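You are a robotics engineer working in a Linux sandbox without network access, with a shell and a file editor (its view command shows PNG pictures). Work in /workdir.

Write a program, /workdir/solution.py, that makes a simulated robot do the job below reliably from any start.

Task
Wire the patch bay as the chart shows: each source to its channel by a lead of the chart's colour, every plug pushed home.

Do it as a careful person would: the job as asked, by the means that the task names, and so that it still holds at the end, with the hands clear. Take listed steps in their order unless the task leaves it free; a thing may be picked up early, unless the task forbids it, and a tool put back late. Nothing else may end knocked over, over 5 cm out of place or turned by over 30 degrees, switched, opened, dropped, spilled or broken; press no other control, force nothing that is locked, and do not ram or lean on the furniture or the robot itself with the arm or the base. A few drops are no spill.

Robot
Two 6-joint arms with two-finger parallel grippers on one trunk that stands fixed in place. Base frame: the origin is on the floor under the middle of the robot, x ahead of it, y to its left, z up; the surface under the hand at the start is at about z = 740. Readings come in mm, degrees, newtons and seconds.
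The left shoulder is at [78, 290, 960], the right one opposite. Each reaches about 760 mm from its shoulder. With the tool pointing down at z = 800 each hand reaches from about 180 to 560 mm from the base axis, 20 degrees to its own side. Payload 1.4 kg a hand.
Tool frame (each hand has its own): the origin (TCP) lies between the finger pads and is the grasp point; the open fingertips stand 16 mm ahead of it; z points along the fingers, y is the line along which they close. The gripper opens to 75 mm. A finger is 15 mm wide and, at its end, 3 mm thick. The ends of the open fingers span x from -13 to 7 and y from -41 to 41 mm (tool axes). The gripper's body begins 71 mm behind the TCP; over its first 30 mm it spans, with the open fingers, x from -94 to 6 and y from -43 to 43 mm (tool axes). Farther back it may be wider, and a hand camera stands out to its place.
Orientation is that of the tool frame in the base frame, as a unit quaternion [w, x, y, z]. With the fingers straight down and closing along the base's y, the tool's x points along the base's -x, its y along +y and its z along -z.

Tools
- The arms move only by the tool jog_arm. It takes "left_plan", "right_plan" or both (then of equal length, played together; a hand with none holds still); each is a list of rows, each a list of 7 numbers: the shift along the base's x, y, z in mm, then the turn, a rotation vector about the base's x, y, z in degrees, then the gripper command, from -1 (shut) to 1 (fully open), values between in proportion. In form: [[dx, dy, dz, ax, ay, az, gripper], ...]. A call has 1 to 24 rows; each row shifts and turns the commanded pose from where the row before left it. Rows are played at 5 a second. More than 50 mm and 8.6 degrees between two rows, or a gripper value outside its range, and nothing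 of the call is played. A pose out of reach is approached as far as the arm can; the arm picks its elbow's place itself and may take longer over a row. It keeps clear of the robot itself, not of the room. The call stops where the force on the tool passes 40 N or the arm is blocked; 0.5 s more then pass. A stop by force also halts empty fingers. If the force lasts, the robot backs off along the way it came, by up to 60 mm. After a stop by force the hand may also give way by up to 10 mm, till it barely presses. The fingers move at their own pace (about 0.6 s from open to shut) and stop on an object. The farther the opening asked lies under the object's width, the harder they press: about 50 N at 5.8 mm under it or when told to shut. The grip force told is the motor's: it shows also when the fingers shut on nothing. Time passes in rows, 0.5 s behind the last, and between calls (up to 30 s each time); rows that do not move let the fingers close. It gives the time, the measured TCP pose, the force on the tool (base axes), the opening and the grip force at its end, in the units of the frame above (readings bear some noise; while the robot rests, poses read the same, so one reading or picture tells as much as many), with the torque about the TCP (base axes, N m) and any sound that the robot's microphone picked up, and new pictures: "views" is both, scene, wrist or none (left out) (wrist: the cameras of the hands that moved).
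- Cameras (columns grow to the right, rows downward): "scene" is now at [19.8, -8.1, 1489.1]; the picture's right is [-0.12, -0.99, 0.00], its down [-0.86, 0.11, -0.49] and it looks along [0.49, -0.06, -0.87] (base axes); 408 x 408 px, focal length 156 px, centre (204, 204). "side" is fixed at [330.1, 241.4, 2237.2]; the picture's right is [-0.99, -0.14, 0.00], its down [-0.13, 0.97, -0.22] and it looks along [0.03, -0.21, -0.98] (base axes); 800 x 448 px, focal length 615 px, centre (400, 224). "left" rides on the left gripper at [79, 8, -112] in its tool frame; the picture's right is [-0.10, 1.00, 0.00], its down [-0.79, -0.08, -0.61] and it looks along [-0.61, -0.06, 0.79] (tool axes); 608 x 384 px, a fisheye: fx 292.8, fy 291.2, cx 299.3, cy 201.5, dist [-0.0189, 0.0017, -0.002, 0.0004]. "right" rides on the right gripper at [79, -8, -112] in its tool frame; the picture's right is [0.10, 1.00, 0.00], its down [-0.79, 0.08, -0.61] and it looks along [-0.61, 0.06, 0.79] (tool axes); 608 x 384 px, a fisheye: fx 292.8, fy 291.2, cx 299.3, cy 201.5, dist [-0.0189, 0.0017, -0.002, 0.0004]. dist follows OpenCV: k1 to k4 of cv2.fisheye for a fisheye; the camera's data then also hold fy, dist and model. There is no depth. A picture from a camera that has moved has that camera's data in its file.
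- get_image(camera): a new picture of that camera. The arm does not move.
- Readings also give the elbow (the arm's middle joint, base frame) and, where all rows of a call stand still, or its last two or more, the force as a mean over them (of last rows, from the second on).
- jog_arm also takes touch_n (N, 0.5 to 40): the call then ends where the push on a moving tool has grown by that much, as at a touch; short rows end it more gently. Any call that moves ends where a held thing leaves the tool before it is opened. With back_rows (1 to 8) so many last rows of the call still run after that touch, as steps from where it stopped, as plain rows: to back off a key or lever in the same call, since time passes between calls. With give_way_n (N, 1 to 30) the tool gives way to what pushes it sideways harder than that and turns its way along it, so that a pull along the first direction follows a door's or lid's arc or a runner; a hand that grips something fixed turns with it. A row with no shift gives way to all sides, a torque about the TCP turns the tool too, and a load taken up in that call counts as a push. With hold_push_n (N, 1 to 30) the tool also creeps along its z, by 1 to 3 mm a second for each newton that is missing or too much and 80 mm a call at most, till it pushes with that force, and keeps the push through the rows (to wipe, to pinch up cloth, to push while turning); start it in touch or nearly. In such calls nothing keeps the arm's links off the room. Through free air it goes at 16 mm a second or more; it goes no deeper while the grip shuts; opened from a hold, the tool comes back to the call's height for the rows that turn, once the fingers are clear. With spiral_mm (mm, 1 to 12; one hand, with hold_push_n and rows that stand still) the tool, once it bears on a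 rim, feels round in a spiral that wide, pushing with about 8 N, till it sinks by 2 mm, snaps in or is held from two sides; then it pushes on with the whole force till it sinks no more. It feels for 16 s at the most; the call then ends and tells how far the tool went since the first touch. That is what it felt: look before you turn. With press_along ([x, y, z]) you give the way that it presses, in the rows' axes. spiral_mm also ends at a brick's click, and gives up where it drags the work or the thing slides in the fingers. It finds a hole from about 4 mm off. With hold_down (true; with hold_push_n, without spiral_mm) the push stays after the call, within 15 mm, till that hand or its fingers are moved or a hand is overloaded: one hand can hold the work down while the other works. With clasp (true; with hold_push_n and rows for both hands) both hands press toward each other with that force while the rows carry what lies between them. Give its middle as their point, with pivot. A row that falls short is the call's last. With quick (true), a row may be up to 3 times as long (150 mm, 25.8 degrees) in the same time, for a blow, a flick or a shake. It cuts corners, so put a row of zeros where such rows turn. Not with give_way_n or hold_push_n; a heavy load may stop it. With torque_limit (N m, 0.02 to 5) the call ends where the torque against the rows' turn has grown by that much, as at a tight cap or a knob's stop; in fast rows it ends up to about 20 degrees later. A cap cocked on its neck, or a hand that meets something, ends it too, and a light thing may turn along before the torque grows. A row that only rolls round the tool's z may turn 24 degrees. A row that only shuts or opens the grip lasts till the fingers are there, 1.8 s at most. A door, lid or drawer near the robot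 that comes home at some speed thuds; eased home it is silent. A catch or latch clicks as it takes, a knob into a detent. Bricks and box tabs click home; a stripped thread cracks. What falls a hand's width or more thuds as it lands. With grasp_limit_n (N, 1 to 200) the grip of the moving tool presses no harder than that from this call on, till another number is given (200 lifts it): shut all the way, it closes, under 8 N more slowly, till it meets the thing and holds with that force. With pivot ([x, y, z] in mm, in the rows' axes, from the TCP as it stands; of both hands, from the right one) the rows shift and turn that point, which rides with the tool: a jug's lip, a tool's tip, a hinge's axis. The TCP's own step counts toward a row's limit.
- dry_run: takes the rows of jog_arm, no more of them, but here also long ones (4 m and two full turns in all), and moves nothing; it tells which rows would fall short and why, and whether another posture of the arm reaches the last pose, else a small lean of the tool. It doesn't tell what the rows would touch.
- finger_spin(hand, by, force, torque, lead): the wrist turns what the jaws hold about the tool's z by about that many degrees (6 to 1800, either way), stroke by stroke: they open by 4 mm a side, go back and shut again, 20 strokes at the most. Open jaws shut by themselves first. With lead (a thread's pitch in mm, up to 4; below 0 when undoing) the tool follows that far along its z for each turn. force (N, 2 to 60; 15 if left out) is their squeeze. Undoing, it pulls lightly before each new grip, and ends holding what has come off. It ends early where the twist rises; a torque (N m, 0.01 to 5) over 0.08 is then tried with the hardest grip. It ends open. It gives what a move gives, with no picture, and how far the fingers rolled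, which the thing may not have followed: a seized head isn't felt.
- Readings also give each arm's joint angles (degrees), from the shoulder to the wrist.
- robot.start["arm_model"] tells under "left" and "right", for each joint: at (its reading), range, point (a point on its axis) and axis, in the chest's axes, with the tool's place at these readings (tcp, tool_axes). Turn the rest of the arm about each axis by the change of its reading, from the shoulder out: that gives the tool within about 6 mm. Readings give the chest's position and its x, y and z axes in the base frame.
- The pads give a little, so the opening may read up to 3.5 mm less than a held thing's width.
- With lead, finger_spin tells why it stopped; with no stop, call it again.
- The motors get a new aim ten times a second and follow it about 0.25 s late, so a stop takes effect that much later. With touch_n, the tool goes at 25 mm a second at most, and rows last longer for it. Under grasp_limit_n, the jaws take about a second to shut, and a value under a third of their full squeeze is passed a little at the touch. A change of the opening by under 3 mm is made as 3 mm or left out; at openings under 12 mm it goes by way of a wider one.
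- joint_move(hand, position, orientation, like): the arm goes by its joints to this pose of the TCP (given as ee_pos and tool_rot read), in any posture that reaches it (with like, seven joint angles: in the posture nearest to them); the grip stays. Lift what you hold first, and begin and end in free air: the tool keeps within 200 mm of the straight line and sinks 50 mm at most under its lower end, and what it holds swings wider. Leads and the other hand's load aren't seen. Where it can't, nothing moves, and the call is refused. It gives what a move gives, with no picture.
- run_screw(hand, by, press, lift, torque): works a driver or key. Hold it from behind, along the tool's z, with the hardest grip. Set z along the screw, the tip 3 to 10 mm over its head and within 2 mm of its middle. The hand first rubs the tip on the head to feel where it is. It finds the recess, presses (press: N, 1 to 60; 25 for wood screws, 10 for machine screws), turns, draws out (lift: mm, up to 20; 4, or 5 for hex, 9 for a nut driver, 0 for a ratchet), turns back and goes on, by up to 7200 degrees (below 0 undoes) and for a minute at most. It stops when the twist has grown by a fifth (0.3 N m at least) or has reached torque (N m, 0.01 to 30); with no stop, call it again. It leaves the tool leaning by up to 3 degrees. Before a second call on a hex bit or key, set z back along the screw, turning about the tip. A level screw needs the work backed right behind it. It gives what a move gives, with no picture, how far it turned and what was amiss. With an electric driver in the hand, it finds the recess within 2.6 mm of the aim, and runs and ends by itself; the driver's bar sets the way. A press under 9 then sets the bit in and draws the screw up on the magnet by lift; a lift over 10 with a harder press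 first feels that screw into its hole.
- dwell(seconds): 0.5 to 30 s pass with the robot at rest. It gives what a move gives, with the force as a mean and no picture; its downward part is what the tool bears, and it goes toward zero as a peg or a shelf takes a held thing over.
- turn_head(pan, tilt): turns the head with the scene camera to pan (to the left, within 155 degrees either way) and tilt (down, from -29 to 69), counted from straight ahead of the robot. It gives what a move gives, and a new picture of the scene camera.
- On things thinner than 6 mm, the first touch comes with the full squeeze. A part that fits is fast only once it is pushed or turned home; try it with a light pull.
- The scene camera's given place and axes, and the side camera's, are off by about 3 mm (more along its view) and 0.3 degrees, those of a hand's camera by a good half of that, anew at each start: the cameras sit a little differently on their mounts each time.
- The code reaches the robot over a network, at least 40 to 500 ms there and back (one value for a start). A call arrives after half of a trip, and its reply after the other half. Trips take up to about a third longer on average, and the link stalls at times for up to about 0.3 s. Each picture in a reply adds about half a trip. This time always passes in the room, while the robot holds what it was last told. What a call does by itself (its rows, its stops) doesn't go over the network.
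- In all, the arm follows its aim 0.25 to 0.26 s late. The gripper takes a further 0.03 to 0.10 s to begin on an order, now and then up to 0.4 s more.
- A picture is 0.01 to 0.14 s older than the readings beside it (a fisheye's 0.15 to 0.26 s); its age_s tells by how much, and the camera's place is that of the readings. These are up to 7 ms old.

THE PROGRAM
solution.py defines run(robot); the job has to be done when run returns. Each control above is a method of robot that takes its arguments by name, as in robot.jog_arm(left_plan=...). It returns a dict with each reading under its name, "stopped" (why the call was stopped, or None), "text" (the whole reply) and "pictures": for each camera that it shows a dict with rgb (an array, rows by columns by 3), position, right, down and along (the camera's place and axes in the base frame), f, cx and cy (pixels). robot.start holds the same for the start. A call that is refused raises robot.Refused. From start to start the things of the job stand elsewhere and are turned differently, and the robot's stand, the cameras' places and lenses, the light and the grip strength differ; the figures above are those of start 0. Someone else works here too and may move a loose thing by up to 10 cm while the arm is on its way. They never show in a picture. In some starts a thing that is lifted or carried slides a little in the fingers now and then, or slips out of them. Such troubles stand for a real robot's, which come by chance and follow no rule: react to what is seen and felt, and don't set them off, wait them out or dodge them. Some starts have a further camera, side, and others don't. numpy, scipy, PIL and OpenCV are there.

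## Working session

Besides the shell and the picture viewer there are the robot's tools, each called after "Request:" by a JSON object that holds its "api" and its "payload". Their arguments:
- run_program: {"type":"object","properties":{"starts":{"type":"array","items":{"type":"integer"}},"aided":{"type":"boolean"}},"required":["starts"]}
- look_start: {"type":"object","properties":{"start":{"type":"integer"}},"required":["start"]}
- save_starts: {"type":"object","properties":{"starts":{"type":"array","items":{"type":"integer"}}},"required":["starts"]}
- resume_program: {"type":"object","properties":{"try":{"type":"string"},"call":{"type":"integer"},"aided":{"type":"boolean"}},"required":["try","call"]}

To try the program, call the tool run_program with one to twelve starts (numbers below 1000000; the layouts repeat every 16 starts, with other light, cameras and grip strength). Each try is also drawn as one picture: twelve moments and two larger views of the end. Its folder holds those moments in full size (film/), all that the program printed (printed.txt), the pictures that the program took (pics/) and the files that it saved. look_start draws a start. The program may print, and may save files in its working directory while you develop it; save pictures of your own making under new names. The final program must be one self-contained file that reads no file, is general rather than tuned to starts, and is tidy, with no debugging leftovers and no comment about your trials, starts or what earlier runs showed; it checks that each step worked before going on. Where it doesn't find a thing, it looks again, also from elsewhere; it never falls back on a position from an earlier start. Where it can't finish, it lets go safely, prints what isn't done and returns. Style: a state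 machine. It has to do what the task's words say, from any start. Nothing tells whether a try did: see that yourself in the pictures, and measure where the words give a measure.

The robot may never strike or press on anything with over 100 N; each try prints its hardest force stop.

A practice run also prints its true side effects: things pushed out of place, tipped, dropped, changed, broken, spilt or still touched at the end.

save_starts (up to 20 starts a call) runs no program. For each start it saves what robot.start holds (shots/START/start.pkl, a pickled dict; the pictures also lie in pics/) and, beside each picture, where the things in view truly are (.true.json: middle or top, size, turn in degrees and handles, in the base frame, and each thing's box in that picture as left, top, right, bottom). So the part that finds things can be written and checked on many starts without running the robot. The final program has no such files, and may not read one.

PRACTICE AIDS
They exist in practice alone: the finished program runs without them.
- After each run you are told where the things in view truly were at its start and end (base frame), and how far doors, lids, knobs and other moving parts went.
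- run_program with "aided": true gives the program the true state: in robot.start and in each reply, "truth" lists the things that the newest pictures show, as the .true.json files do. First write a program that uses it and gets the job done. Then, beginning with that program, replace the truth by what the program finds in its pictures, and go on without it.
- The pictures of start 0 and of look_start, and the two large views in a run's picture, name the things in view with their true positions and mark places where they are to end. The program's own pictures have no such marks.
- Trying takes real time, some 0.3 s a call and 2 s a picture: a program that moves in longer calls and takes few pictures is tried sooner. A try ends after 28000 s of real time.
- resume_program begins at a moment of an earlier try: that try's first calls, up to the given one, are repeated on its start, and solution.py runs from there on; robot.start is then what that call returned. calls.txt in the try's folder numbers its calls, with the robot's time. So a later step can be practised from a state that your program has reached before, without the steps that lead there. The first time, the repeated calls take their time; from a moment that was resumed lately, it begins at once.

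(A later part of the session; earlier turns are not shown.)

Request:
{"api": "run_program", "payload": {"starts": [0,3,5,7,11,12]}}

```text
start 0: the program ran to its end; ended at 1905 s after 662 calls; force stops 0; side effects: none; picture: runs/020_start0/film.png
truly, at the start (base frame, mm): red patch lead middle [504.0, 341.0, 743.0]; red patch plug middle [540.0, 241.0, 747.0], turned 129.0 degrees; red patch plug middle [501.0, 234.0, 747.0], turned 145.0 degrees; red patch lead middle [337.0, -376.0, 743.0]; red patch plug middle [333.0, -269.0, 747.0], turned 132.0 degrees; red patch plug middle [294.0, -278.0, 747.0], turned 159.0 degrees; red patch lead middle [636.0, -510.0, 743.0]; red patch plug middle [659.0, -406.0, 747.0], turned 117.0 degrees; red patch plug middle [620.0, -404.0, 747.0], turned 144.0 degrees; blue patch lead middle [337.0, 304.0, 743.0]; blue patch plug middle [335.0, 197.0, 747.0], turned 0.0 degrees; blue patch plug middle [296.0, 205.0, 747.0], turned 110.0 degrees; blue patch lead middle [541.0, -471.0, 743.0]; blue patch plug middle [562.0, -367.0, 747.0], turned 15.0 degrees; blue patch plug middle [522.0, -366.0, 747.0], turned 108.0 degrees; blue patch lead middle [392.0, -82.0, 743.0]
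truly, at the end (base frame, mm): red patch lead middle [389.0, 11.0, 769.0]; red patch plug middle [475.0, -38.0, 774.0], turned 88.0 degrees; red patch plug middle [478.0, 49.0, 810.0], turned -98.0 degrees; red patch lead middle [376.0, 81.0, 780.0]; red patch plug middle [478.0, 49.0, 774.0], turned 88.0 degrees; red patch plug middle [480.0, 93.0, 810.0], turned 88.0 degrees; red patch lead middle [379.0, 50.0, 777.0]; red patch plug middle [480.0, 94.0, 774.0], turned 87.0 degrees; red patch plug middle [477.0, 5.0, 810.0], turned 88.0 degrees; blue patch lead middle [380.0, -39.0, 782.0]; blue patch plug middle [474.0, -82.0, 810.0], turned 89.0 degrees; blue patch plug middle [477.0, 5.0, 774.0], turned -92.0 degrees; blue patch lead middle [385.0, -67.0, 775.0]; blue patch plug middle [470.0, -126.0, 774.0], turned -92.0 degrees; blue patch plug middle [475.0, -39.0, 810.0], turned -92.0 degrees; blue patch lead middle [381.0, -163.0, 770.0]
237 SEAT: the right arm: stopped in row 11 (right hand): the arm was blocked; the commanded pose is now the measured one
247 PICK: the right arm can't reach [ 610. -428.  776.]
251 RECOVER: the right arm: the arm can't take that pose from this posture
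255 RECOVER: the right arm: the arm can't take that pose from this posture
393 SEAT: the right arm: the arm would meet the other arm
662 The bay is wired as the chart shows.

start 3: the program ran to its end; ended at 1813 s after 655 calls; force stops 0; side effects: none; picture: runs/020_start3/film.png
truly, at the start (base frame, mm): red patch lead middle [514.0, 350.0, 743.0]; red patch plug middle [540.0, 247.0, 747.0], turned 50.0 degrees; red patch plug middle [500.0, 244.0, 747.0], turned 168.0 degrees; red patch lead middle [329.0, -291.0, 743.0]; red patch plug middle [369.0, -191.0, 747.0], turned 108.0 degrees; red patch plug middle [330.0, -184.0, 747.0], turned 135.0 degrees; red patch lead middle [625.0, -451.0, 743.0]; red patch plug middle [667.0, -352.0, 747.0], turned 106.0 degrees; red patch plug middle [628.0, -344.0, 747.0], turned 133.0 degrees; blue patch lead middle [385.0, 324.0, 743.0]; blue patch plug middle [382.0, 218.0, 747.0], turned -7.0 degrees; blue patch plug middle [343.0, 224.0, 747.0], turned 155.0 degrees; blue patch lead middle [542.0, -421.0, 743.0]; blue patch plug middle [553.0, -315.0, 747.0], turned 20.0 degrees; blue patch plug middle [514.0, -318.0, 747.0], turned 113.0 degrees; blue patch lead middle [334.0, -35.0, 743.0]
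truly, at the end (base frame, mm): red patch lead middle [314.0, 211.0, 746.0]; red patch plug middle [330.0, 49.0, 747.0], turned 6.0 degrees; red patch plug middle [388.0, 355.0, 747.0], turned 147.0 degrees; red patch lead middle [388.0, 41.0, 778.0]; red patch plug middle [481.0, 91.0, 810.0], turned 92.0 degrees; red patch plug middle [485.0, 3.0, 774.0], turned 93.0 degrees; red patch lead middle [385.0, 85.0, 775.0]; red patch plug middle [479.0, 135.0, 774.0], turned 93.0 degrees; red patch plug middle [483.0, 47.0, 810.0], turned -85.0 degrees; blue patch lead middle [389.0, -2.0, 785.0]; blue patch plug middle [487.0, -41.0, 810.0], turned 96.0 degrees; blue patch plug middle [483.0, 47.0, 774.0], turned -87.0 degrees; blue patch lead middle [396.0, -133.0, 783.0]; blue patch plug middle [489.0, -85.0, 810.0], turned 91.0 degrees; blue patch plug middle [493.0, -173.0, 774.0], turned -87.0 degrees; blue patch lead middle [395.0, -26.0, 766.0]
191 PICK: the left arm can't reach [661. 271. 776.]
204 PICK: the yellow plug sits badly in the fingers
252 PICK: the yellow plug sits badly in the fingers
280 SEAT: the right arm: stopped in row 11 (right hand): the arm was blocked; the commanded pose is now the measured one
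295 PICK: the blue plug sits badly in the fingers
655 Not done: source 1 lacks its red plug; channel 2 lacks its red plug

start 5: the program ran to its end; ended at 414 s after 171 calls; force stops 0; side effects: wp bay is still touched; wp yellow lead b is still touched; picture: runs/020_start5/film.png
truly, at the start (base frame, mm): red patch lead middle [510.0, 418.0, 743.0]; red patch plug middle [538.0, 315.0, 747.0], turned 124.0 degrees; red patch plug middle [498.0, 312.0, 747.0], turned 141.0 degrees; red patch lead middle [291.0, -333.0, 743.0]; red patch plug middle [333.0, -234.0, 747.0], turned 106.0 degrees; red patch plug middle [294.0, -226.0, 747.0], turned 133.0 degrees; red patch lead middle [663.0, -409.0, 743.0]; red patch plug middle [657.0, -302.0, 747.0], turned 133.0 degrees; red patch plug middle [618.0, -312.0, 747.0], turned 160.0 degrees; blue patch lead middle [343.0, 351.0, 743.0]; blue patch plug middle [356.0, 245.0, 747.0], turned 8.0 degrees; blue patch plug middle [316.0, 247.0, 747.0], turned 118.0 degrees; blue patch lead middle [539.0, -402.0, 743.0]; blue patch plug middle [560.0, -297.0, 747.0], turned 15.0 degrees; blue patch plug middle [520.0, -297.0, 747.0], turned 108.0 degrees; blue patch lead middle [395.0, -113.0, 743.0]
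truly, at the end (base frame, mm): red patch lead middle [508.0, 418.0, 743.0]; red patch plug middle [538.0, 315.0, 747.0], turned 22.0 degrees; red patch plug middle [498.0, 312.0, 747.0], turned 172.0 degrees; red patch lead middle [291.0, -333.0, 743.0]; red patch plug middle [333.0, -234.0, 747.0], turned 106.0 degrees; red patch plug middle [294.0, -226.0, 747.0], turned 133.0 degrees; red patch lead middle [663.0, -409.0, 743.0]; red patch plug middle [657.0, -302.0, 747.0], turned 133.0 degrees; red patch plug middle [618.0, -312.0, 747.0], turned 160.0 degrees; blue patch lead middle [343.0, 351.0, 743.0]; blue patch plug middle [356.0, 245.0, 747.0], turned 8.0 degrees; blue patch lead middle [539.0, -402.0, 743.0]; blue patch plug middle [560.0, -297.0, 747.0], turned 15.0 degrees; blue patch plug middle [520.0, -297.0, 747.0], turned 108.0 degrees; blue patch lead middle [384.0, -86.0, 769.0]; blue patch plug middle [469.0, -38.0, 810.0], turned -81.0 degrees
100 SEAT: the left arm: the arm would meet the other arm
101 RECOVER: the left arm: the arm would meet the other arm
102 RECOVER: the left arm: the arm would meet the other arm
103 RECOVER: the left arm: the arm would meet the other arm
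104 RECOVER: the left arm: the arm would meet the other arm
171 Not done: source 1 lacks its red plug; channel 2 lacks its red plug; source 2 lacks its red plug; channel 4 lacks its red plug; source 3 lacks its red plug; channel 1 lacks its red plug; source 4 lack

start 7: the program ran to its end; ended at 1785 s after 627 calls; force stops 0; side effects: none; picture: runs/020_start7/film.png
truly, at the start (base frame, mm): red patch lead middle [544.0, 391.0, 744.0]; red patch plug middle [551.0, 282.0, 747.0], turned 53.0 degrees; red patch plug middle [518.0, 291.0, 747.0], turned -122.0 degrees; red patch lead middle [339.0, -335.0, 743.0]; red patch plug middle [374.0, -233.0, 747.0], turned 111.0 degrees; red patch plug middle [334.0, -227.0, 747.0], turned 137.0 degrees; red patch lead middle [673.0, -410.0, 743.0]; red patch plug middle [639.0, -308.0, 747.0], turned 148.0 degrees; red patch plug middle [604.0, -328.0, 747.0], turned 174.0 degrees; blue patch lead middle [268.0, 282.0, 743.0]; blue patch plug middle [333.0, 196.0, 747.0], turned -156.0 degrees; blue patch plug middle [297.0, 179.0, 747.0], turned -156.0 degrees; blue patch lead middle [535.0, -459.0, 743.0]; blue patch plug middle [554.0, -354.0, 747.0], turned 16.0 degrees; blue patch plug middle [514.0, -355.0, 747.0], turned 109.0 degrees; blue patch lead middle [347.0, -53.0, 743.0]
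truly, at the end (base frame, mm): red patch lead middle [375.0, 127.0, 791.0]; red patch plug middle [475.0, 138.0, 810.0], turned -98.0 degrees; red patch plug middle [470.0, 94.0, 774.0], turned -95.0 degrees; red patch lead middle [372.0, 55.0, 780.0]; red patch plug middle [471.0, 94.0, 810.0], turned 83.0 degrees; red patch plug middle [464.0, 6.0, 774.0], turned 85.0 degrees; red patch lead middle [370.0, 96.0, 776.0]; red patch plug middle [468.0, 50.0, 810.0], turned 82.0 degrees; red patch plug middle [475.0, 138.0, 774.0], turned -94.0 degrees; blue patch lead middle [353.0, -112.0, 774.0]; blue patch plug middle [457.0, -82.0, 810.0], turned 98.0 degrees; blue patch plug middle [449.0, -169.0, 774.0], turned -96.0 degrees; blue patch lead middle [369.0, 11.0, 787.0]; blue patch plug middle [468.0, 50.0, 774.0], turned -98.0 degrees; blue patch plug middle [460.0, -38.0, 810.0], turned -95.0 degrees; blue patch lead middle [370.0, -11.0, 766.0]
139 PICK: the blue plug sits badly in the fingers
455 PICK: the red plug sits badly in the fingers
459 SHIFT: the right arm: stopped in row 1 (right hand): the held thing left the tool; the commanded pose is now the measured one
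534 ENTER: the bay's front doesn't show
540 ENTER: the bay's front doesn't show
627 Not done: source 8 lacks its yellow plug

start 11: the program ran to its end; ended at 1813 s after 652 calls; force stops 0; side effects: none; picture: runs/020_start11/film.png
truly, at the start (base frame, mm): red patch lead middle [541.0, 205.0, 743.0]; red patch plug middle [551.0, 99.0, 747.0], turned 115.0 degrees; red patch plug middle [511.0, 102.0, 747.0], turned 131.0 degrees; red patch lead middle [293.0, -464.0, 743.0]; red patch plug middle [354.0, -376.0, 747.0], turned 95.0 degrees; red patch plug middle [317.0, -360.0, 747.0], turned 121.0 degrees; red patch lead middle [681.0, -596.0, 743.0]; red patch plug middle [686.0, -489.0, 747.0], turned 127.0 degrees; red patch plug middle [647.0, -494.0, 747.0], turned 154.0 degrees; blue patch lead middle [382.0, 93.0, 747.0]; blue patch plug middle [384.0, -15.0, 747.0], turned 169.0 degrees; blue patch plug middle [345.0, -8.0, 747.0], turned 169.0 degrees; blue patch lead middle [549.0, -599.0, 743.0]; blue patch plug middle [566.0, -493.0, 747.0], turned 17.0 degrees; blue patch plug middle [526.0, -494.0, 747.0], turned 111.0 degrees; blue patch lead middle [395.0, -231.0, 743.0]
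truly, at the end (base frame, mm): red patch lead middle [360.0, -23.0, 781.0]; red patch plug middle [464.0, -11.0, 810.0], turned -158.0 degrees; red patch plug middle [460.0, -55.0, 774.0], turned 85.0 degrees; red patch lead middle [357.0, -94.0, 778.0]; red patch plug middle [453.0, -143.0, 774.0], turned -95.0 degrees; red patch plug middle [460.0, -55.0, 810.0], turned -94.0 degrees; red patch lead middle [367.0, -53.0, 774.0]; red patch plug middle [464.0, -11.0, 774.0], turned -93.0 degrees; red patch plug middle [457.0, -99.0, 810.0], turned 79.0 degrees; blue patch lead middle [352.0, -263.0, 770.0]; blue patch plug middle [438.0, -318.0, 774.0], turned 85.0 degrees; blue patch plug middle [446.0, -230.0, 810.0], turned 89.0 degrees; blue patch lead middle [372.0, -155.0, 778.0]; blue patch plug middle [449.0, -187.0, 810.0], turned 85.0 degrees; blue patch plug middle [457.0, -99.0, 774.0], turned 84.0 degrees; blue patch lead middle [353.0, -175.0, 767.0]
127 SEAT: the right arm: stopped in row 10 (right hand): the arm was blocked; the commanded pose is now the measured one
229 SEAT: the right arm: stopped in row 11 (right hand): the arm was blocked; the commanded pose is now the measured one
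289 SEAT: the right arm: stopped in row 11 (right hand): the arm was blocked; the commanded pose is now the measured one
316 SEAT: the right arm: stopped in row 11 (right hand): the arm was blocked; the commanded pose is now the measured one
364 PICK: the fingers didn't close on the yellow plug alone
652 The bay is wired as the chart shows.

start 12: the program ran to its end; ended at 1518 s after 528 calls; force stops 0; side effects: none; picture: runs/020_start12/film.png
truly, at the start (base frame, mm): red patch lead middle [510.0, 365.0, 743.0]; red patch plug middle [539.0, 262.0, 747.0], turned 124.0 degrees; red patch plug middle [499.0, 259.0, 747.0], turned 141.0 degrees; red patch lead middle [393.0, -408.0, 743.0]; red patch plug middle [388.0, -301.0, 747.0], turned 150.0 degrees; red patch plug middle [349.0, -310.0, 747.0], turned 162.0 degrees; red patch lead middle [610.0, -446.0, 743.0]; red patch plug middle [623.0, -339.0, 747.0], turned 123.0 degrees; red patch plug middle [583.0, -342.0, 747.0], turned 149.0 degrees; blue patch lead middle [339.0, 335.0, 743.0]; blue patch plug middle [369.0, 232.0, 747.0], turned 18.0 degrees; blue patch plug middle [329.0, 228.0, 747.0], turned 127.0 degrees; blue patch lead middle [516.0, -431.0, 743.0]; blue patch plug middle [541.0, -327.0, 747.0], turned 13.0 degrees; blue patch plug middle [501.0, -325.0, 747.0], turned 106.0 degrees; blue patch lead middle [366.0, -78.0, 743.0]
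truly, at the end (base frame, mm): red patch lead middle [510.0, 365.0, 743.0]; red patch plug middle [539.0, 262.0, 747.0], turned 22.0 degrees; red patch plug middle [499.0, 259.0, 747.0], turned 135.0 degrees; red patch lead middle [369.0, 137.0, 779.0]; red patch plug middle [471.0, 143.0, 810.0], turned 79.0 degrees; red patch plug middle [465.0, 100.0, 774.0], turned -97.0 degrees; red patch lead middle [360.0, 73.0, 775.0]; red patch plug middle [454.0, 12.0, 774.0], turned 82.0 degrees; red patch plug middle [465.0, 100.0, 810.0], turned -94.0 degrees; blue patch lead middle [338.0, 333.0, 743.0]; blue patch plug middle [365.0, 229.0, 747.0], turned 14.0 degrees; blue patch plug middle [326.0, 228.0, 747.0], turned 177.0 degrees; blue patch lead middle [298.0, -219.0, 743.0]; blue patch plug middle [317.0, -323.0, 747.0], turned -132.0 degrees; blue patch plug middle [372.0, -302.0, 747.0], turned 16.0 degrees; blue patch lead middle [350.0, -105.0, 770.0]
114 PICK: the red plug sits badly in the fingers
266 PICK: the blue plug sits badly in the fingers
309 PICK: the blue plug doesn't show between the fingers
328 PICK: the blue plug sits badly in the fingers
343 PICK: the blue plug sits badly in the fingers
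528 Not done: source 3 lacks its red plug; channel 1 lacks its red plug; source 4 lacks its blue plug; channel 6 lacks its blue plug; source 5 lacks its blue plug; channel 3 lacks its blue plug; source 7
```

```bash
cd /workdir && cat src/c_plug.py src/d_bay.py src/e_table.py
```

```text
# ---------------------------------------------------------------------------
# Plugs: outline fit
# ---------------------------------------------------------------------------

def outline(eye, centre, axis, ends, radii, count):
    """Closed outline, as seen from eye, of cones given by arrays of centres and axes.

    Gives the points and, for each, how far round it lies from the side facing the eye.
    """
    offset = eye - centre
    level = np.sum(offset * axis, -1, keepdims=True)
    across = offset - level * axis
    distance = np.maximum(np.linalg.norm(across, axis=-1, keepdims=True), max(radii) + 0.5)
    near = unit(across)
    side = np.cross(axis, near)
    limb = np.arccos(np.mean(radii) / distance)
    arc = np.linspace(1, -1, count + 2)[1:-1]
    run = np.linspace(0, 1, count)
    rear = np.where(level < ends[0], np.pi - arc * (np.pi - limb), arc * limb)
    front = np.where(level > ends[1], np.pi + arc * (np.pi - limb), -arc * limb)
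    angle = np.concatenate([rear, -limb + 0 * run, front, limb + 0 * run], -1)
    share = np.concatenate([0 * run, run, 0 * run + 1, run[::-1]])
    station = ends[0] + share * (ends[1] - ends[0])
    radius = radii[0] + share * (radii[1] - radii[0])
    spokes = np.cos(angle)[..., None] * near[..., None, :] + np.sin(angle)[..., None] * side[..., None, :]
    return centre[..., None, :] + station[:, None] * axis[..., None, :] + radius[:, None] * spokes, angle


def outward(uv):
    """Outward normals of closed pixel outlines."""
    tangent = np.roll(uv, -1, -2) - np.roll(uv, 1, -2)
    normal = unit(np.stack([tangent[..., 1], -tangent[..., 0]], -1))
    sense = np.sum(normal * (uv - uv.mean(-2, keepdims=True)), (-1, -2), keepdims=True)
    return normal * np.sign(sense)


def plug_edges(view, centre, axis, count):
    """Pixels, normals (leading out of the colour) and weights of the outlines of body, black boot and cord's start."""
    eye, half, end = view.camera.origin, PLUG_HALF - 0.5, -PLUG_HALF - BOOT_LENGTH
    behind = np.sum((eye - centre) * axis, -1, keepdims=True) < 0
    body, angle = outline(eye, centre, axis, (-half, half), (PLUG_RADIUS - 0.2,) * 2, count)
    boot, _ = outline(eye, centre, axis, (end, -PLUG_HALF), BOOT_RADII[::-1], count // 2)
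    cord, _ = outline(eye, centre, axis, (end - 3, end), (CORD_RADIUS,) * 2, count // 2)
    body, boot, cord = map(view.project, (body, boot, cord))
    weights = [1.0 * (np.cos(angle) > -0.7), behind * np.repeat([0.0, 0.6, 0.6, 0.6], count // 2),
               behind * np.repeat([0.0, 0.7, 2.0, 0.7], count // 2)]
    return (np.concatenate([body, boot, cord], -2), np.concatenate([outward(body), -outward(boot), outward(cord)], -2),
            np.concatenate(weights, -1))


def edge_strength(view, colour, uv, normal, reach):
    """How sharply the plug's colour ends at the pixels of an outline."""
    chroma = view.chroma(colour)
    return np.maximum(sample(chroma, uv - reach * normal) - sample(chroma, uv + reach * normal), 0) / 80


class Plug:
    """A plug's body centre and the direction of its pin."""

    def __init__(self, colour, centre, axis, quality=0.0):
        self.colour, self.centre, self.axis, self.quality = colour, np.array(centre, float), unit(axis), quality

    @property
    def tip(self):
        return self.centre + (PLUG_HALF + PIN_LENGTH) * self.axis

    @property
    def boot(self):
        return self.centre - (PLUG_HALF + BOOT_LENGTH) * self.axis

    @property
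    def yaw(self):
        return yaw_of(self.axis)

    def gap(self, other):
        return float(np.linalg.norm(self.centre - other.centre))

    def moved(self, frame):
        return Plug(self.colour, frame(self.centre), frame.axes @ self.axis, self.quality)


def fit_plug(view, guess, across, spread, search=None):
    """Fit a plug's outline to the picture.

    The five unknowns are shifts along the axis, along `across` and square to both (mm), and
    swings of the axis toward those two (degrees). `spread` is how far each may plausibly be
    from the guess; `search` gives, for each, the values to try first.
    """
    colour = guess.colour
    side = unit(across - np.dot(across, guess.axis) * guess.axis)
    frame = np.array([guess.axis, side, np.cross(guess.axis, side)])
    spread = np.array(spread, float)

    def pose(x):
        return guess.centre + x[..., :3] @ frame, unit(guess.axis + np.radians(x[..., 3:]) @ frame[1:])

    def refine(x):
        count, quality = 14, 0.0
        for reach in (3.0, 2.0, 1.5, 1.5, 1.25):
            uv, normal, weight = plug_edges(view, *pose(x + np.vstack([np.zeros(5), 0.1 * np.eye(5)])), count)
            slope = (np.sum((uv[1:] - uv[0]) * normal[0], -1) / 0.1).T
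            offsets = np.arange(-reach, reach + 0.01, 0.25)
            strength = edge_strength(view, colour, uv[0] + offsets[:, None, None] * normal[0], normal[0], 1.0)
            peak = strength.max(0)
            crest = np.maximum(strength - 0.75 * peak, 0) + 1e-9
            error = offsets @ crest / crest.sum(0)
            usable = weight[0] * view.shows(uv[0])
            trust = usable * np.minimum(peak / 0.2, 1) / (1 + (error / (0.5 * reach)) ** 2) / 0.5 ** 2
            hessian = slope.T @ (slope * trust[:, None]) + np.diag(spread ** -2)
            x = x + np.linalg.solve(hessian, slope.T @ (trust * error) - x / spread ** 2)
            quality = np.sum(usable * np.minimum(peak / 0.15, 1) * np.exp(-error ** 2)) / weight[0].sum()
        return quality - 0.005 * np.sum((x / spread) ** 2), quality, x

    starts = np.zeros((1, 5))
    if search is not None:
        trials = np.array(list(itertools.product(*search)), float)
        uv, normal, weight = plug_edges(view, *pose(trials), 6)
        strength = np.sqrt(edge_strength(view, colour, uv, normal, 2.0))
        score = np.sum(weight * strength, -1) / weight.sum(-1) - 0.003 * np.sum((trials / spread) ** 2, -1)
        starts = trials[np.argsort(-score)[:3]]
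    _, quality, best = max(map(refine, starts), key=lambda result: result[0])
    return Plug(colour, *pose(best), quality)


# ---------------------------------------------------------------------------
# The patch bay
# ---------------------------------------------------------------------------

def correlation(image, mask, template, least):
    """Normalised correlation of a template with the unmasked pixels; zero where under `least` of its contrast shows."""
    ones, template = np.ones_like(template), template - template.mean()
    count, a, aa, b, bb, ab = (cv2.matchTemplate(mask * weight, factor, cv2.TM_CCORR) for weight, factor in (
        (1, ones), (image, ones), (image ** 2, ones), (1, template), (1, template ** 2), (image, template)))
    count = np.maximum(count, 1)
    aa, bb = aa - a * a / count, bb - b * b / count
    return (bb > least * np.sum(template ** 2)) * (ab - a * b / count) / np.sqrt(np.maximum(aa * bb, 1e-6))


class Panel:
    """The look of the bay's front, by which the bay's pose is found in a picture.

    At first it is a drawing of the jacks; later it is put together from pictures, so that the
    labels serve as well when the jacks are filled.
    """

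    LEFT, TOP = 212, 98             # bay coordinates of the first pixel; a pixel is 1 mm
    SHAPE = (92, 425)

    def __init__(self):
        points = self.grid(0, 0)
        distance = np.linalg.norm(points[:, :, None] - JACKS, axis=-1).min(-1)
        self.texture = np.clip((distance - JACK_RING_RADIUS) / 2 + 0.5, 0, 1).astype(np.float32)
        self.patches = [(int(self.TOP - z) - 11, int(self.LEFT - y) - 13, 23, 27) for _, y, z in JACKS]

    def grid(self, rows, columns, step=1):
        """Bay coordinates of the texture's pixels and of so many more all round."""
        y, z = np.meshgrid(self.LEFT - np.arange(-columns, self.SHAPE[1] + columns, step),
                           self.TOP - np.arange(-rows, self.SHAPE[0] + rows, step))
        return np.stack([0.0 * y, y, z], -1)

    def learn(self, sightings):
        """Make the texture from views and the bay's pose in each, preferring the closest."""
        total, weights = 0.0, 1e-12
        for view, bay in sightings:
            points = bay(self.grid(0, 0))
            uv, ray = view.project(points), points - view.camera.origin
            weight = view.clear(uv) * (100 * (ray @ bay.axes[:, 0]) / np.sum(ray * ray, -1)) ** 6
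            shade = sample(view.layer("grey"), uv)
            total, weights = total + weight * shade / np.median(shade[weight > 0]), weights + weight
        self.texture = (total / weights).astype(np.float32)
        self.patches = self.patches[:len(JACKS)] + [
            (row, int(self.LEFT - y) + start, 13, 21)
            for y in JACKS[:COLUMNS, 1] for row in (3, 77) for start in (-20, 0)]

    def search(self, view, guess, depths, yaws, rolls, reach):
        """Coarse poses of the bay, best first, within reach (up and sideways, mm) of those tried."""
        def detail(image):
            image = np.log(np.maximum(image, 0) + 0.15 * np.median(image) + 1e-3)
            return np.clip(cv2.GaussianBlur(image, (0, 0), 1.2) - cv2.GaussianBlur(image, (0, 0), 4), -0.3, 0.3)

        template, points, found = detail(self.texture[::3, ::3].copy()), self.grid(*reach, step=3), []
        for depth, yaw, roll in itertools.product(depths, yaws, rolls):
            bay = guess.nudged(depth * guess.axes[:, 0], guess.axes @ [roll, 0, yaw])
            image = detail(sample(view.layer("grey"), view.project(bay(points))))
            _, score, _, (column, row) = cv2.minMaxLoc(cv2.matchTemplate(image, template, cv2.TM_CCOEFF_NORMED))
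            found.append((score, bay.nudged(bay.axes @ [0, reach[1] - 3 * column, reach[0] - 3 * row])))
        return [bay for _, bay in sorted(found, key=lambda item: -item[0])]

    def matches(self, view, bay, reach, least=0.5):
        """The patches' middles in the bay's frame, the pixels where they show, and their numbers."""
        uv = view.project(bay(self.grid(reach, reach)))
        image = sample(view.layer("grey"), uv) / 100 - 1
        mask = np.float32(view.clear(uv) & (sample(view.layer("coloured"), uv) < 0.5))
        points, seen, numbers = [], [], []
        for number, (row, column, height, width) in enumerate(self.patches):
            window = np.s_[row:row + height + 2 * reach, column:column + width + 2 * reach]
            score = correlation(image[window], mask[window], self.texture[row:row + height, column:column + width], least)
            _, best, _, (x, y) = cv2.minMaxLoc(score)
            if best < 0.8 or min(x, y) == 0 or max(x, y) == 2 * reach or not score[y - 1:y + 2, x - 1:x + 2].all():
                continue
            fine = [(a - c) / min(2 * (a - 2 * b + c), -1e-6) for a, b, c in (score[y, x - 1:x + 2], score[y - 1:y + 2, x])]
            point = np.array([0.0, self.LEFT - column - (width - 1) / 2, self.TOP - row - (height - 1) / 2])
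            points.append(point)
            seen.append(point - [0, x + fine[0] - reach, y + fine[1] - reach])
            numbers.append(number)
        return np.reshape(points, (-1, 3)), view.project(bay(np.reshape(seen, (-1, 3)))), np.array(numbers, int)

    def fit(self, view, guess):
        """The bay's pose near a guess, and the numbers of the patches that agree with it."""
        bay, agreeing = guess, np.zeros(0, int)
        for reach, scale in ((9, 2.0), (5, 0.7), (3, 0.35)):
            points, uv, numbers = self.matches(view, bay, reach)
            if len(points) < 5:
                return guess, np.zeros(0, int)
            for widening in (4, 2, 1, 1):
                steps = [bay.nudged(x[:3], x[3:]) for x in np.vstack([np.zeros(6), 0.05 * np.eye(6)])]
                pixels = np.array([view.project(step(points)) for step in steps])
                error, slope = uv - pixels[0], (pixels[1:] - pixels[0]).reshape(6, -1).T / 0.05
                trust = np.repeat(1 / (1 + np.sum(error ** 2, -1) / (scale * widening) ** 2), 2) / 0.3 ** 2
                drift = np.concatenate([guess.origin - bay.origin, turn_vector(guess.axes @ bay.axes.T)])
                prior = np.repeat([15.0, 2.0], 3) ** -2
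                x = np.linalg.solve(slope.T @ (slope * trust[:, None]) + np.diag(prior),
                                    slope.T @ (trust * error.ravel()) + prior * drift)
                bay = bay.nudged(x[:3], x[3:])
            agreeing = numbers[np.linalg.norm(uv - view.project(bay(points)), axis=-1) < 0.9]
        return bay, agreeing

    def best_fit(self, view, guesses):
        return max((self.fit(view, guess) for guess in guesses), key=lambda result: len(result[1]))

    def track(self, view, guess):
        """The bay's pose close to a guess, and how many patches agree with it."""
        bay, agreeing = self.fit(view, guess)
        if len(agreeing) < 12:
            bay, agreeing = self.best_fit(view, [bay] + self.search(view, guess, (-10, 0, 10), (-3, 0, 3), (-3, 0, 3), (18, 18))[:3])
        return bay, len(agreeing)

    def locate(self, view, guess):
        """The same where the bay may have been pushed aside."""
        bay, count = self.track(view, guess)
        if count < 20:
            wider = self.search(view, guess, range(-105, 106, 15), range(-20, 21, 5), (-2, 0, 2), (24, 135))
            bay = self.best_fit(view, [bay] + wider[:6])[0]
        bay, agreeing = self.best_fit(view, [bay.nudged(columns * JACK_PITCH * bay.axes[:, 1]) for columns in (0, -1, 1, -2, 2)])
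        return bay, len(agreeing)


def jack_plug(bay, jack, colour, depth=PIN_LENGTH):
    """A plug in line with a jack, its tip so far in."""
    return Plug(colour, bay(JACKS[jack] + [depth - PIN_LENGTH - PLUG_HALF, 0, 0]), bay.axes[:, 0])


def jack_name(jack):
    return f"source {jack + 1}" if jack < COLUMNS else f"channel {jack - COLUMNS + 1}"


def upright(bay):
    """The nearest pose in which the bay stands on the table."""
    middle = bay([0, 0, 60])
    return Frame([middle[0], middle[1], TABLE_Z], turn([0, 0, yaw_of(bay.axes[:, 1]) - 90]))


def calibrate(arms, sightings, bay):
    """Set the arms' joint offsets so that all sightings (arm, joints, bay seen from the tool) agree.

    Gives the bay's pose and how far the sightings still differ, in mm.
    """
    def unpack(x):
        return bay.nudged([x[0], x[1], 0], [0, 0, x[2]]), dict(zip(arms, x[3:].reshape(-1, 6)))

    def residuals(x):
        true, offsets = unpack(x)
        rows = [x[3:] / np.tile([1.0, 0.7, 0.7, 2.0, 2.0, 2.0], len(arms))]
        for arm, joints, seen in sightings:
            error = true.inverse @ arm.chain.pose(joints + offsets[arm]) @ seen
            rows += [error([0, 0, 50]) / 3 - [0, 0, 50 / 3], turn_vector(error.axes) / 0.6]
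        return np.concatenate(rows)

    result = least_squares(residuals, np.zeros(3 + 6 * len(arms)), loss="soft_l1", f_scale=2.0)
    bay, offsets = unpack(result.x)
    for arm in arms:
        arm.offsets = offsets[arm]
    misses = result.fun[6 * len(arms):].reshape(-1, 6)[:, :3] * 3
    return bay, np.linalg.norm(misses, axis=1)


# ---------------------------------------------------------------------------
# What lies on the table
# ---------------------------------------------------------------------------

def bay_hides(bay, eye, points):
    """Which points lie in, or from the eye behind, the bay and the plugs that stand out of it."""
    eye, points = bay.inverse(eye), bay.inverse(points)
    hidden = np.zeros(points.shape[:-1], bool)
    for low, high in (((0, -BAY_LENGTH / 2, -10), (400, BAY_LENGTH / 2, BAY_HEIGHT)),
                      ((-2 * PLUG_HALF, JACKS[-1, 1], ROW_HEIGHTS[1]), (0, JACKS[0, 1], ROW_HEIGHTS[0]))):
        ends = (np.array([low, high]) - eye) / (points - eye + 1e-6)[..., None, :]
        hidden |= ends.min(-2).max(-1) < np.minimum(ends.max(-2).min(-1), 1)
    return hidden


def table_shows(view, bay, points, slant=60.0):
    """Which points of the table the picture shows, and steeply enough."""
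    steep = unit(view.camera.origin - points)[..., 2] > np.cos(np.radians(slant))
    return steep & view.clear(view.project(points)) & ~bay_hides(bay, view.camera.origin, points)


def tint(view, colour):
    """How clearly each pixel has a lead's colour rather than the table's, from 0 to 1."""
    if "tint " + colour not in view.layers:
        layer = view.layer(colour)
        small = np.clip(cv2.resize(layer, None, fx=0.25, fy=0.25, interpolation=cv2.INTER_AREA) * 255, 12, 255)
        table = cv2.resize(cv2.medianBlur(small.astype(np.uint8), 21), layer.shape[::-1]) / np.float32(255)
        view.layers["tint " + colour] = np.clip((layer - table - 0.03) / 0.25, 0, 1)
    return view.layers["tint " + colour]


def strands(view, colour):
    """How clearly each pixel belongs to something narrow of a lead's colour, from 0 to 1."""
    if "strands " + colour not in view.layers:
        layer = view.layer(colour)
        around = cv2.medianBlur(np.clip(layer * 160 + 100, 0, 255).astype(np.uint8), 19) / np.float32(160) - 100 / 160
        contrast = np.minimum(layer - around - 0.02, 2 * layer + 0.25 * (colour == "blue"))
        view.layers["strands " + colour] = np.clip(contrast / 0.22, 0, 1) * view.layers["clear"]
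    return view.layers["strands " + colour]


def lying_plug(view, guess, search=None):
    """Fit a plug that lies on the table."""
    return fit_plug(view, guess, np.cross(UP, guess.axis), (8, 8, 0.3, 15, 3), search)


def boot_evidence(view, plug):
    """Above zero if the black boot and the cord show behind the plug rather than before it."""
    def darkest(sense):
        points = plug.centre + sense * np.outer([20.5, 23, 25.5], plug.axis)
        return np.log(sample(view.layer("grey"), view.project(points)).mean() + 10)

    def cord(sense):
        points = (plug.centre - 2 * UP + sense * np.array([33, 37, 41, 45])[:, None, None] * plug.axis
                  + np.outer(np.arange(-5, 6), np.cross(UP, plug.axis)))
        return sample(strands(view, plug.colour), view.project(points)).max(1).mean()

    return darkest(1) - darkest(-1) + 1.5 * (cord(-1) - cord(1))


def find_plugs(view, bay, slant=60.0):
    """The plugs that a picture shows lying on the table."""
    step, eye = 1.5, view.camera.origin
    reach = (eye[2] - TABLE_Z) * np.tan(np.radians(slant))
    xs, ys = np.arange(max(eye[0] - reach, 200), min(eye[0] + reach, 800), step), eye[1] + np.arange(-reach, reach, step)
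    grid = np.stack(np.meshgrid(xs, ys, TABLE_Z + PLUG_RADIUS), -1)[:, :, 0]
    uv, shown = view.project(grid), table_shows(view, bay, grid, slant)
    x, y = np.meshgrid(*[np.arange(-18, 19) * step] * 2)
    yaws, plugs = np.arange(0, 180, 15), []
    for colour in COLOURS:
        image, scores = sample(tint(view, colour), uv) * shown, []
        for c, s, _ in map(heading, yaws):
            along, across = np.abs(c * x + s * y), np.abs(c * y - s * x)
            body, ends = (along < 15) & (across < 5.5), (along > 19) & (along < 26) & (across < 6)
            scores.append(cv2.filter2D(image, -1, body / body.sum() - 0.3 * ends / ends.sum()))
        score, best = np.max(scores, 0), np.argmax(scores, 0)
        for _ in range(12):
            at = np.unravel_index(score.argmax(), score.shape)
            if score[at] < 0.45:
                break
            plug = Plug(colour, grid[at], heading(yaws[best[at]]))
            plug = lying_plug(view, plug)
            evidence = boot_evidence(view, plug)
            plug = lying_plug(view, Plug(colour, plug.centre, plug.axis * np.sign(evidence)))
            offset = grid - grid[at]
            along = offset @ heading(yaws[best[at]])
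            score[(np.abs(along) < 26) & (np.sum(offset ** 2, -1) - along ** 2 < 11 ** 2)] = 0
            whole = table_shows(view, bay, plug.centre + np.outer([-20, 20], plug.axis), slant + 3).all()
            if whole and plug.quality > 0.6 and abs(evidence) > 0.25 and not any(plug.gap(other) < 10 for other in plugs):
                plugs.append(plug)
    return plugs


def trace_cord(view, plug):
    """Follow a plug's cord over the table, as far as a cord is long."""
    step, bends = 9.0, np.arange(-36, 37, 6.0)
    own = strands(view, plug.colour)
    cover = 0.4 * np.max([strands(view, colour) for colour in COLOURS] + [1 - view.layers["clear"]], 0)
    image = cv2.GaussianBlur(np.maximum(own, cover), (0, 0), 0.7)
    paths, yaws, scores = plug.boot[None, None], np.array([plug.yaw + 180]), np.zeros(1)
    for count in range(int(CORD_LENGTH / step)):
        yaws = yaws[:, None] + bends
        stride = step * np.stack([np.cos(np.radians(yaws)), np.sin(np.radians(yaws)), 0 * yaws - 0.18 * (count < 3)], -1)
        points = paths[:, None, None, -1] + stride[:, :, None] * np.array([[0.33], [0.67], [1.0]])
        gains = sample(image, view.project(points)).mean(-1) - 0.25 * (bends / 36) ** 2
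        scores, ends = (scores[:, None] + gains).ravel(), points[:, :, -1].reshape(-1, 3)
        order = np.argsort(-scores)[:400]
        _, distinct = np.unique(np.column_stack([ends[order, :2] // 3, yaws.ravel()[order] // 12]), axis=0, return_index=True)
        keep = order[np.sort(distinct)[:60]]
        paths = np.concatenate([paths[keep // len(bends)], ends[keep, None]], 1)
        yaws, scores = yaws.ravel()[keep], scores[keep]
    return paths[0], sample(own, view.project(paths[0]))


class Lead:
    """A lead as it lies or will lie: its plugs on the table, points along its cord, and the jack that holds one end."""

    def __init__(self, colour, plugs, cord, jack=None, slant=0.0):
        self.colour, self.plugs, self.cord, self.jack, self.slant = colour, plugs, cord, jack, slant

    @property
    def plug_points(self):
        return np.reshape([np.linspace(plug.boot, plug.tip, 9) for plug in self.plugs], (-1, 3))

    @property
    def points(self):
        return np.vstack([self.cord, self.plug_points])

    def has(self, plug):
        return self.colour == plug.colour and any(plug.gap(own) < 28 for own in self.plugs)


def find_leads(view, bay):
    """The leads in a picture; a plug whose cord doesn't lead to another makes a lead by itself."""
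    plugs = find_plugs(view, bay)
    traces = [trace_cord(view, plug) for plug in plugs]

    def miss(a, b):
        path, strength = traces[a]
        return np.linalg.norm(path[-3:] - plugs[b].boot, axis=1).min() + 60 * max(0.6 - strength.mean(), 0)

    def slant(members):
        return max(np.degrees(np.arccos(unit(view.camera.origin - plug.centre)[2])) for plug in members)

    pairs = sorted((min(miss(a, b), miss(b, a)), a, b) for a, b in itertools.combinations(range(len(plugs)), 2)
                   if plugs[a].colour == plugs[b].colour)
    leads, free = [], set(range(len(plugs)))
    for distance, a, b in pairs:
        if distance < 32 and {a, b} <= free:
            free -= {a, b}
            members = [plugs[a], plugs[b]]
            leads.append(Lead(plugs[a].colour, members, traces[a if miss(a, b) < miss(b, a) else b][0], slant=slant(members)))
    for a in free:
        path, strength = traces[a]
        seen = np.argmax(np.cumsum(strength - 0.5)) + 1
        if seen >= 3:
            leads.append(Lead(plugs[a].colour, [plugs[a]], path[:seen], slant=slant([plugs[a]])))
    return leads
```

```bash
cd /workdir && cat src/g_grip.py src/h_cell.py
```

```text
# ---------------------------------------------------------------------------
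# Grips, and the room that a hand needs
# ---------------------------------------------------------------------------

PLUGGING_TILT = 42.0                # the hand leans back over the cord, so that it can push
FINGER_ENDS = np.array([(x, y, 16.0) for x in (-13, 7) for y in (-10, 10)])
HAND = np.array(
    [(x, side * half, z) for side in (-1, 0, 1) for z, half, front, back in (
        (16, 17, -13, 7), (-15, 26, -42, 7), (-48, 38, -73, 7), (-71, 45, -94, 6), (-110, 52, -94, 6), (-200, 52, -94, 0))
     for x in np.linspace(front, back, 4)]
    + [(x, y, z) for x in (40, 75, 103) for y in (-32, 0, 32) for z in (-135, -95)], float)


class Grip:
    """How the hand stands to a plug that lies on the table; with a swing, the plug turns as the fingers shut."""

    def __init__(self, tilt, roll, swing):
        self.tilt, self.roll, self.swing = tilt, roll, swing
        self.askew = abs(wrap(2 * swing) / 2)
        self.opening = 14 + 14 / np.cos(np.radians(self.askew)) + 20 * np.tan(np.radians(self.askew))
        self.cost = (roll / 11) ** 2 + (self.askew / 26) ** 2
        axes = attitude(swing, tilt, roll)
        depth = ((FINGER_ENDS @ axes.T)[:, 2].min() + PLUG_RADIUS) / np.cos(np.radians(roll))
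        ahead = np.array([9, 3, 7]) @ np.cos(np.radians([90 - tilt, tilt, swing]))
        self.tool = Frame(-turn([0, 0, swing]) @ turn([roll, 0, 0]) @ [ahead, 0, depth], axes)

    def on(self, plug):
        return Frame(plug.centre, turn([0, 0, plug.yaw])) @ self.tool

    def held(self, colour):
        """Where the plug will sit in the tool's frame."""
        return Plug(colour, np.zeros(3), heading(self.swing + 180 * (abs(self.swing) > 90))).moved(self.tool.inverse)


SWINGS = range(-50, 51, 10)
PLUGGING_GRIPS = sorted((Grip(PLUGGING_TILT, roll, swing) for roll in range(-14, 15, 7) for swing in SWINGS),
                        key=lambda grip: grip.cost)
PLAIN_GRIPS = sorted((Grip(tilt, roll, wrap(swing + flip)) for tilt in (20, 5, 35, 48) for flip in (0, 180)
                      for roll in range(-28, 29, 7) for swing in SWINGS), key=lambda grip: grip.cost)
USUAL_HOLD = PLUGGING_GRIPS[0].held("red")


def pose_for(held, goal, roll=0.0):
    """The tool pose that brings a held plug to a goal, with the hand leaning right by a roll about the plug."""
    def axes(axis, side):
        side = unit(side - axis * (side @ axis))
        return np.column_stack([axis, side, np.cross(axis, side)])

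    rotation = max((axes(goal.axis, sense * np.cross(UP, goal.axis)) @ axes(held.axis, np.array([0.0, 1, 0])).T
                    for sense in (1, -1)), key=lambda rotation: -rotation[2, 2])
    rotation = turn(roll * goal.axis) @ rotation
    return Frame(goal.centre - rotation @ held.centre, rotation)


def bite(held):
    """How far the fingers' ends reach past a held plug's axis."""
    return ((FINGER_ENDS - held.centre) @ unit(UP - held.axis * held.axis[2])).max()


def hanging_tip(held, axes):
    """Where, from the TCP, the tip of a held lead's other plug hangs."""
    radius, leaving = 55.0, -axes @ held.axis
    rise = np.arcsin(leaving[2])
    drop = CORD_LENGTH + radius * (np.cos(rise) - np.pi / 2 - rise) + BOOT_LENGTH + 2 * PLUG_HALF + PIN_LENGTH
    return axes @ held.boot + radius * (1 + leaving[2]) * unit(leaving * [1, 1, 0]) - drop * UP


def cord_between(first, second):
    """Points along a cord that joins two plugs in one bow."""
    t = np.linspace(0, 1, 28)[:, None]
    for handle in range(210, 0, -10):
        inner = [(plug.boot - handle * plug.axis) * [1, 1, 0] + TABLE_Z * UP for plug in (first, second)]
        curve = (1 - t) ** 3 * first.boot + 3 * t * (1 - t) * ((1 - t) * inner[0] + t * inner[1]) + t ** 3 * second.boot
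        if np.linalg.norm(np.diff(curve, axis=0), axis=1).sum() < CORD_LENGTH:
            break
    return curve


def box_clearance(points, boxes):
    """How far points keep from boxes (pairs of corners); below zero inside."""
    beyond = np.maximum(boxes[:, 0] - points[..., None, :], points[..., None, :] - boxes[:, 1])
    return np.where(beyond.max(-1) > 0, np.linalg.norm(np.maximum(beyond, 0), axis=-1), beyond.max(-1)).min(-1)


def finger_clearance(plug, grip, points):
    """How far points on the table keep from the place where the open fingers come down."""
    local = (points - plug.centre) @ turn([0, 0, plug.yaw + grip.swing])
    half = grip.opening / 2 + 4
    return box_clearance(local, np.array([[[-18, -half, -50], [12, half, 50]]])).min(initial=99.0)


# ---------------------------------------------------------------------------
# The work place: both arms, and what they have seen of it
# ---------------------------------------------------------------------------

class Cell:
    """Moves the arms about without hitting anything and keeps track of the bay."""

    SAFE_Z = TABLE_Z + 165.0
    # Camera places in the bay's frame, where along the front each looks, and the hand's roll.
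    BAY_VIEWS = {
        "right": (((-200, -130, 165), -110, 0), ((-230, -270, 220), -40, 12), ((-250, 40, 300), -70, -12),
                  ((-200, 90, 165), 100, 0)),
        "left": (((-230, 320, 220), 80, -12), ((-230, 370, 180), 60, 8), ((-250, 210, 300), 130, 12),
                 ((-200, 150, 165), 110, 0))}

    def __init__(self, robot):
        self.left, self.right = Arm(robot, "left"), Arm(robot, "right")
        self.left.fellow, self.right.fellow = self.arms = (self.right, self.left)
        self.panel = Panel()
        self.bay = Frame([480.0, -100.0, TABLE_Z], np.eye(3))
        self.aside = set()
        self.leads = []             # what lies on the table
        self.filled = {}            # the colour of the plug in each jack that has one

    def obstacles(self, jacks=()):
        """Boxes, in the bay's frame, round the bay, the chart, the plugs in their jacks and those to come."""
        boxes = [((0, -BAY_LENGTH / 2, -20), (BAY_DEPTH, BAY_LENGTH / 2, BAY_HEIGHT)),
                 ((125, -218, -20), (380, 240, 170)), ((180, -218, -20), (380, 240, 345))]
        return np.array(boxes + [((-62, y - 8, -20), (0, y + 8, z + 8)) for _, y, z in JACKS[[*self.filled, *jacks]]], float)

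    def hand_clearance(self, pose, jacks=()):
        """How far a hand in a pose keeps from the obstacles."""
        return box_clearance((self.bay.inverse @ pose)(HAND), self.obstacles(jacks)).min()

    def travel(self, arm, pose, height=SAFE_Z, alone=True, **options):
        """Go to a pose over the top of things, and round the front of the chart."""
        if alone:
            self.step_aside(arm.fellow)
        self.aside.discard(arm.hand)

        def exit_from(end):
            x, y, z = end.origin
            limit = self.bay([-40, 0, 0])[0]
            return [Frame([stop, y, max(z, height)], end.axes) for stop in ([x, limit] if x > limit else [x])]

        near = np.linalg.norm((pose.origin - arm.pose.origin)[:2]) < 60
        stops = exit_from(arm.pose)[:1] + exit_from(pose)[:1] if near else exit_from(arm.pose) + exit_from(pose)[::-1]
        arm.move(*stops, pose, **options)
        arm.trim(0.0, 3.5)

    @staticmethod
    def rest_pose(arm):
        return Frame([300, arm.side * 480, 1010], attitude(arm.side * 15, 15))

    def step_aside(self, arm):
        if arm.hand not in self.aside:
            self.travel(arm, self.rest_pose(arm), alone=False, rest=0)
            self.aside.add(arm.hand)

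    @staticmethod
    def gaze(camera, target, roll=0.0):
        """A tool pose that puts the camera at a place and shows the target just clear of the fingertips."""
        ray = np.asarray(target, float) - camera
        axes = attitude(yaw_of(ray), np.degrees(np.arctan2(np.hypot(*ray[:2]), -ray[2])) - 17.0, roll)
        return Frame(camera - axes @ CAMERA, axes)

    def look_from(self, arm, pose):
        """A picture from a pose, with the fingers shut; None if the pose is out of reach."""
        if arm.solve(pose) is None:
            return None
        self.travel(arm, pose, look=True, opening=1.0)
        return arm.view

    def find_bay(self):
        """Look for the bay's front from several places until both its ends show."""
        for arm, y, z in ((self.right, -130, 980), (self.right, -250, 1020), (self.left, 60, 1000), (self.right, -60, 900)):
            view = self.look_from(arm, self.gaze(np.array([215.0, y, z]), [480, y, TABLE_Z + 40]))
            if view is None:
                continue
            guesses = self.panel.search(view, Frame([480, y, TABLE_Z], np.eye(3)), range(-120, 121, 15),
                                        range(-20, 21, 5), (-5, -2.5, 0, 2.5, 5), (42, 240))
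            bay, agreeing = self.panel.best_fit(view, guesses[:6])
            columns = np.round([patch[1] / JACK_PITCH - 0.5 for patch in self.panel.patches])[agreeing]
            if len(agreeing) >= 12 and columns.min() <= 0 and columns.max() >= COLUMNS - 1:
                self.bay = upright(bay)
                return
        raise Setback("the patch bay wasn't found")

    def calibrate(self):
        """Look at the bay from many poses, to learn its front and the arms' true joint angles."""
        sightings, views = [], []
        for arm in self.arms:
            for camera, along, roll in self.BAY_VIEWS[arm.hand]:
                view = self.look_from(arm, self.gaze(self.bay(camera), self.bay([0, along, 50]), roll))
                if view is None:
                    continue
                guesses = self.panel.search(view, self.bay, range(-30, 31, 15), (-6, -3, 0, 3, 6), (-4, -2, 0, 2, 4), (42, 60))
                bay, agreeing = self.panel.best_fit(view, guesses[:4])
                if len(agreeing) >= 8:
                    sightings.append((arm, arm.joints - arm.offsets, arm.pose.inverse @ bay))
                    views.append((view, bay))
        if min(sum(sighting[0] is arm for sighting in sightings) for arm in self.arms) < 2:
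            raise Setback("the bay's front showed in too few pictures")
        self.bay, misses = calibrate(self.arms, sightings, self.bay)
        if np.median(misses) > 8 or np.sum(misses > 20) > 1:
            raise Setback("the pictures of the bay disagree")
        self.panel.learn([pair for pair, miss in zip(views, misses) if miss < 20])
        return misses

    def chart_views(self):
        for arm, camera in ((self.right, (-170, -20, 400)), (self.right, (-130, -110, 370)), (self.left, (-150, 190, 400))):
            view = self.look_from(arm, self.gaze(self.bay(camera), self.bay([200, 0, 260])))
            if view is not None:
                yield view

    def survey(self, point, arm=None, yaw=0.0, height=310.0):
        """Look at the table round a point, as steeply from above as an arm allows, and note what lies there."""
        arms = sorted(self.arms, key=lambda other: (other is not arm, -other.side * point[1]))
        for tilts, arm, share in itertools.product(((-10, -5, 0, 5), (10, 15, 20, 25, 30)), arms, (0.0, 0.5, 1.0)):
            for tilt in tilts:
                facing = yaw + share * (arm.radial(point) - yaw)
                camera = point * [1, 1, 0] + (TABLE_Z + height) * UP - height * np.tan(np.radians(tilt + 16)) * heading(facing)
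                axes = attitude(facing, tilt)
                pose = Frame(camera - axes @ CAMERA, axes)
                if self.hand_clearance(pose) > 30 and self.look_from(arm, pose) is not None:
                    self.note(arm.view)
                    return

    def note(self, view):
        """Bring the list of leads up to date with a picture."""
        def missing(plug):
            around = plug.centre + 35 * np.array([heading(yaw) for yaw in range(0, 360, 45)])
            return table_shows(view, self.bay, around, 48.0).all() and not any(lead.has(plug) for lead in seen)

        seen = [lead for lead in find_leads(view, self.bay) if lead.slant < 52]
        self.leads = [lead for lead in self.leads if lead.jack is not None or not any(map(missing, lead.plugs))]
        for lead in seen:
            same = [old for old in self.leads if old not in seen and any(map(old.has, lead.plugs))]
            if not any(old.jack is not None or len(old.plugs) > len(lead.plugs) or old.slant + 12 < lead.slant > 40
                       for old in same):
                self.leads = [old for old in self.leads if old not in same] + [lead]

    def half_plugged(self, jack, plug):
        """The lead that runs from a jack to a plug on the table."""
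        return Lead(plug.colour, [plug], cord_between(plug, jack_plug(self.bay, jack, plug.colour)), jack)

    def loop(self, wire):
        """The lead of a finished wire."""
        return Lead(wire.colour, [], cord_between(*(jack_plug(self.bay, jack, wire.colour) for jack in wire.jacks)))
```

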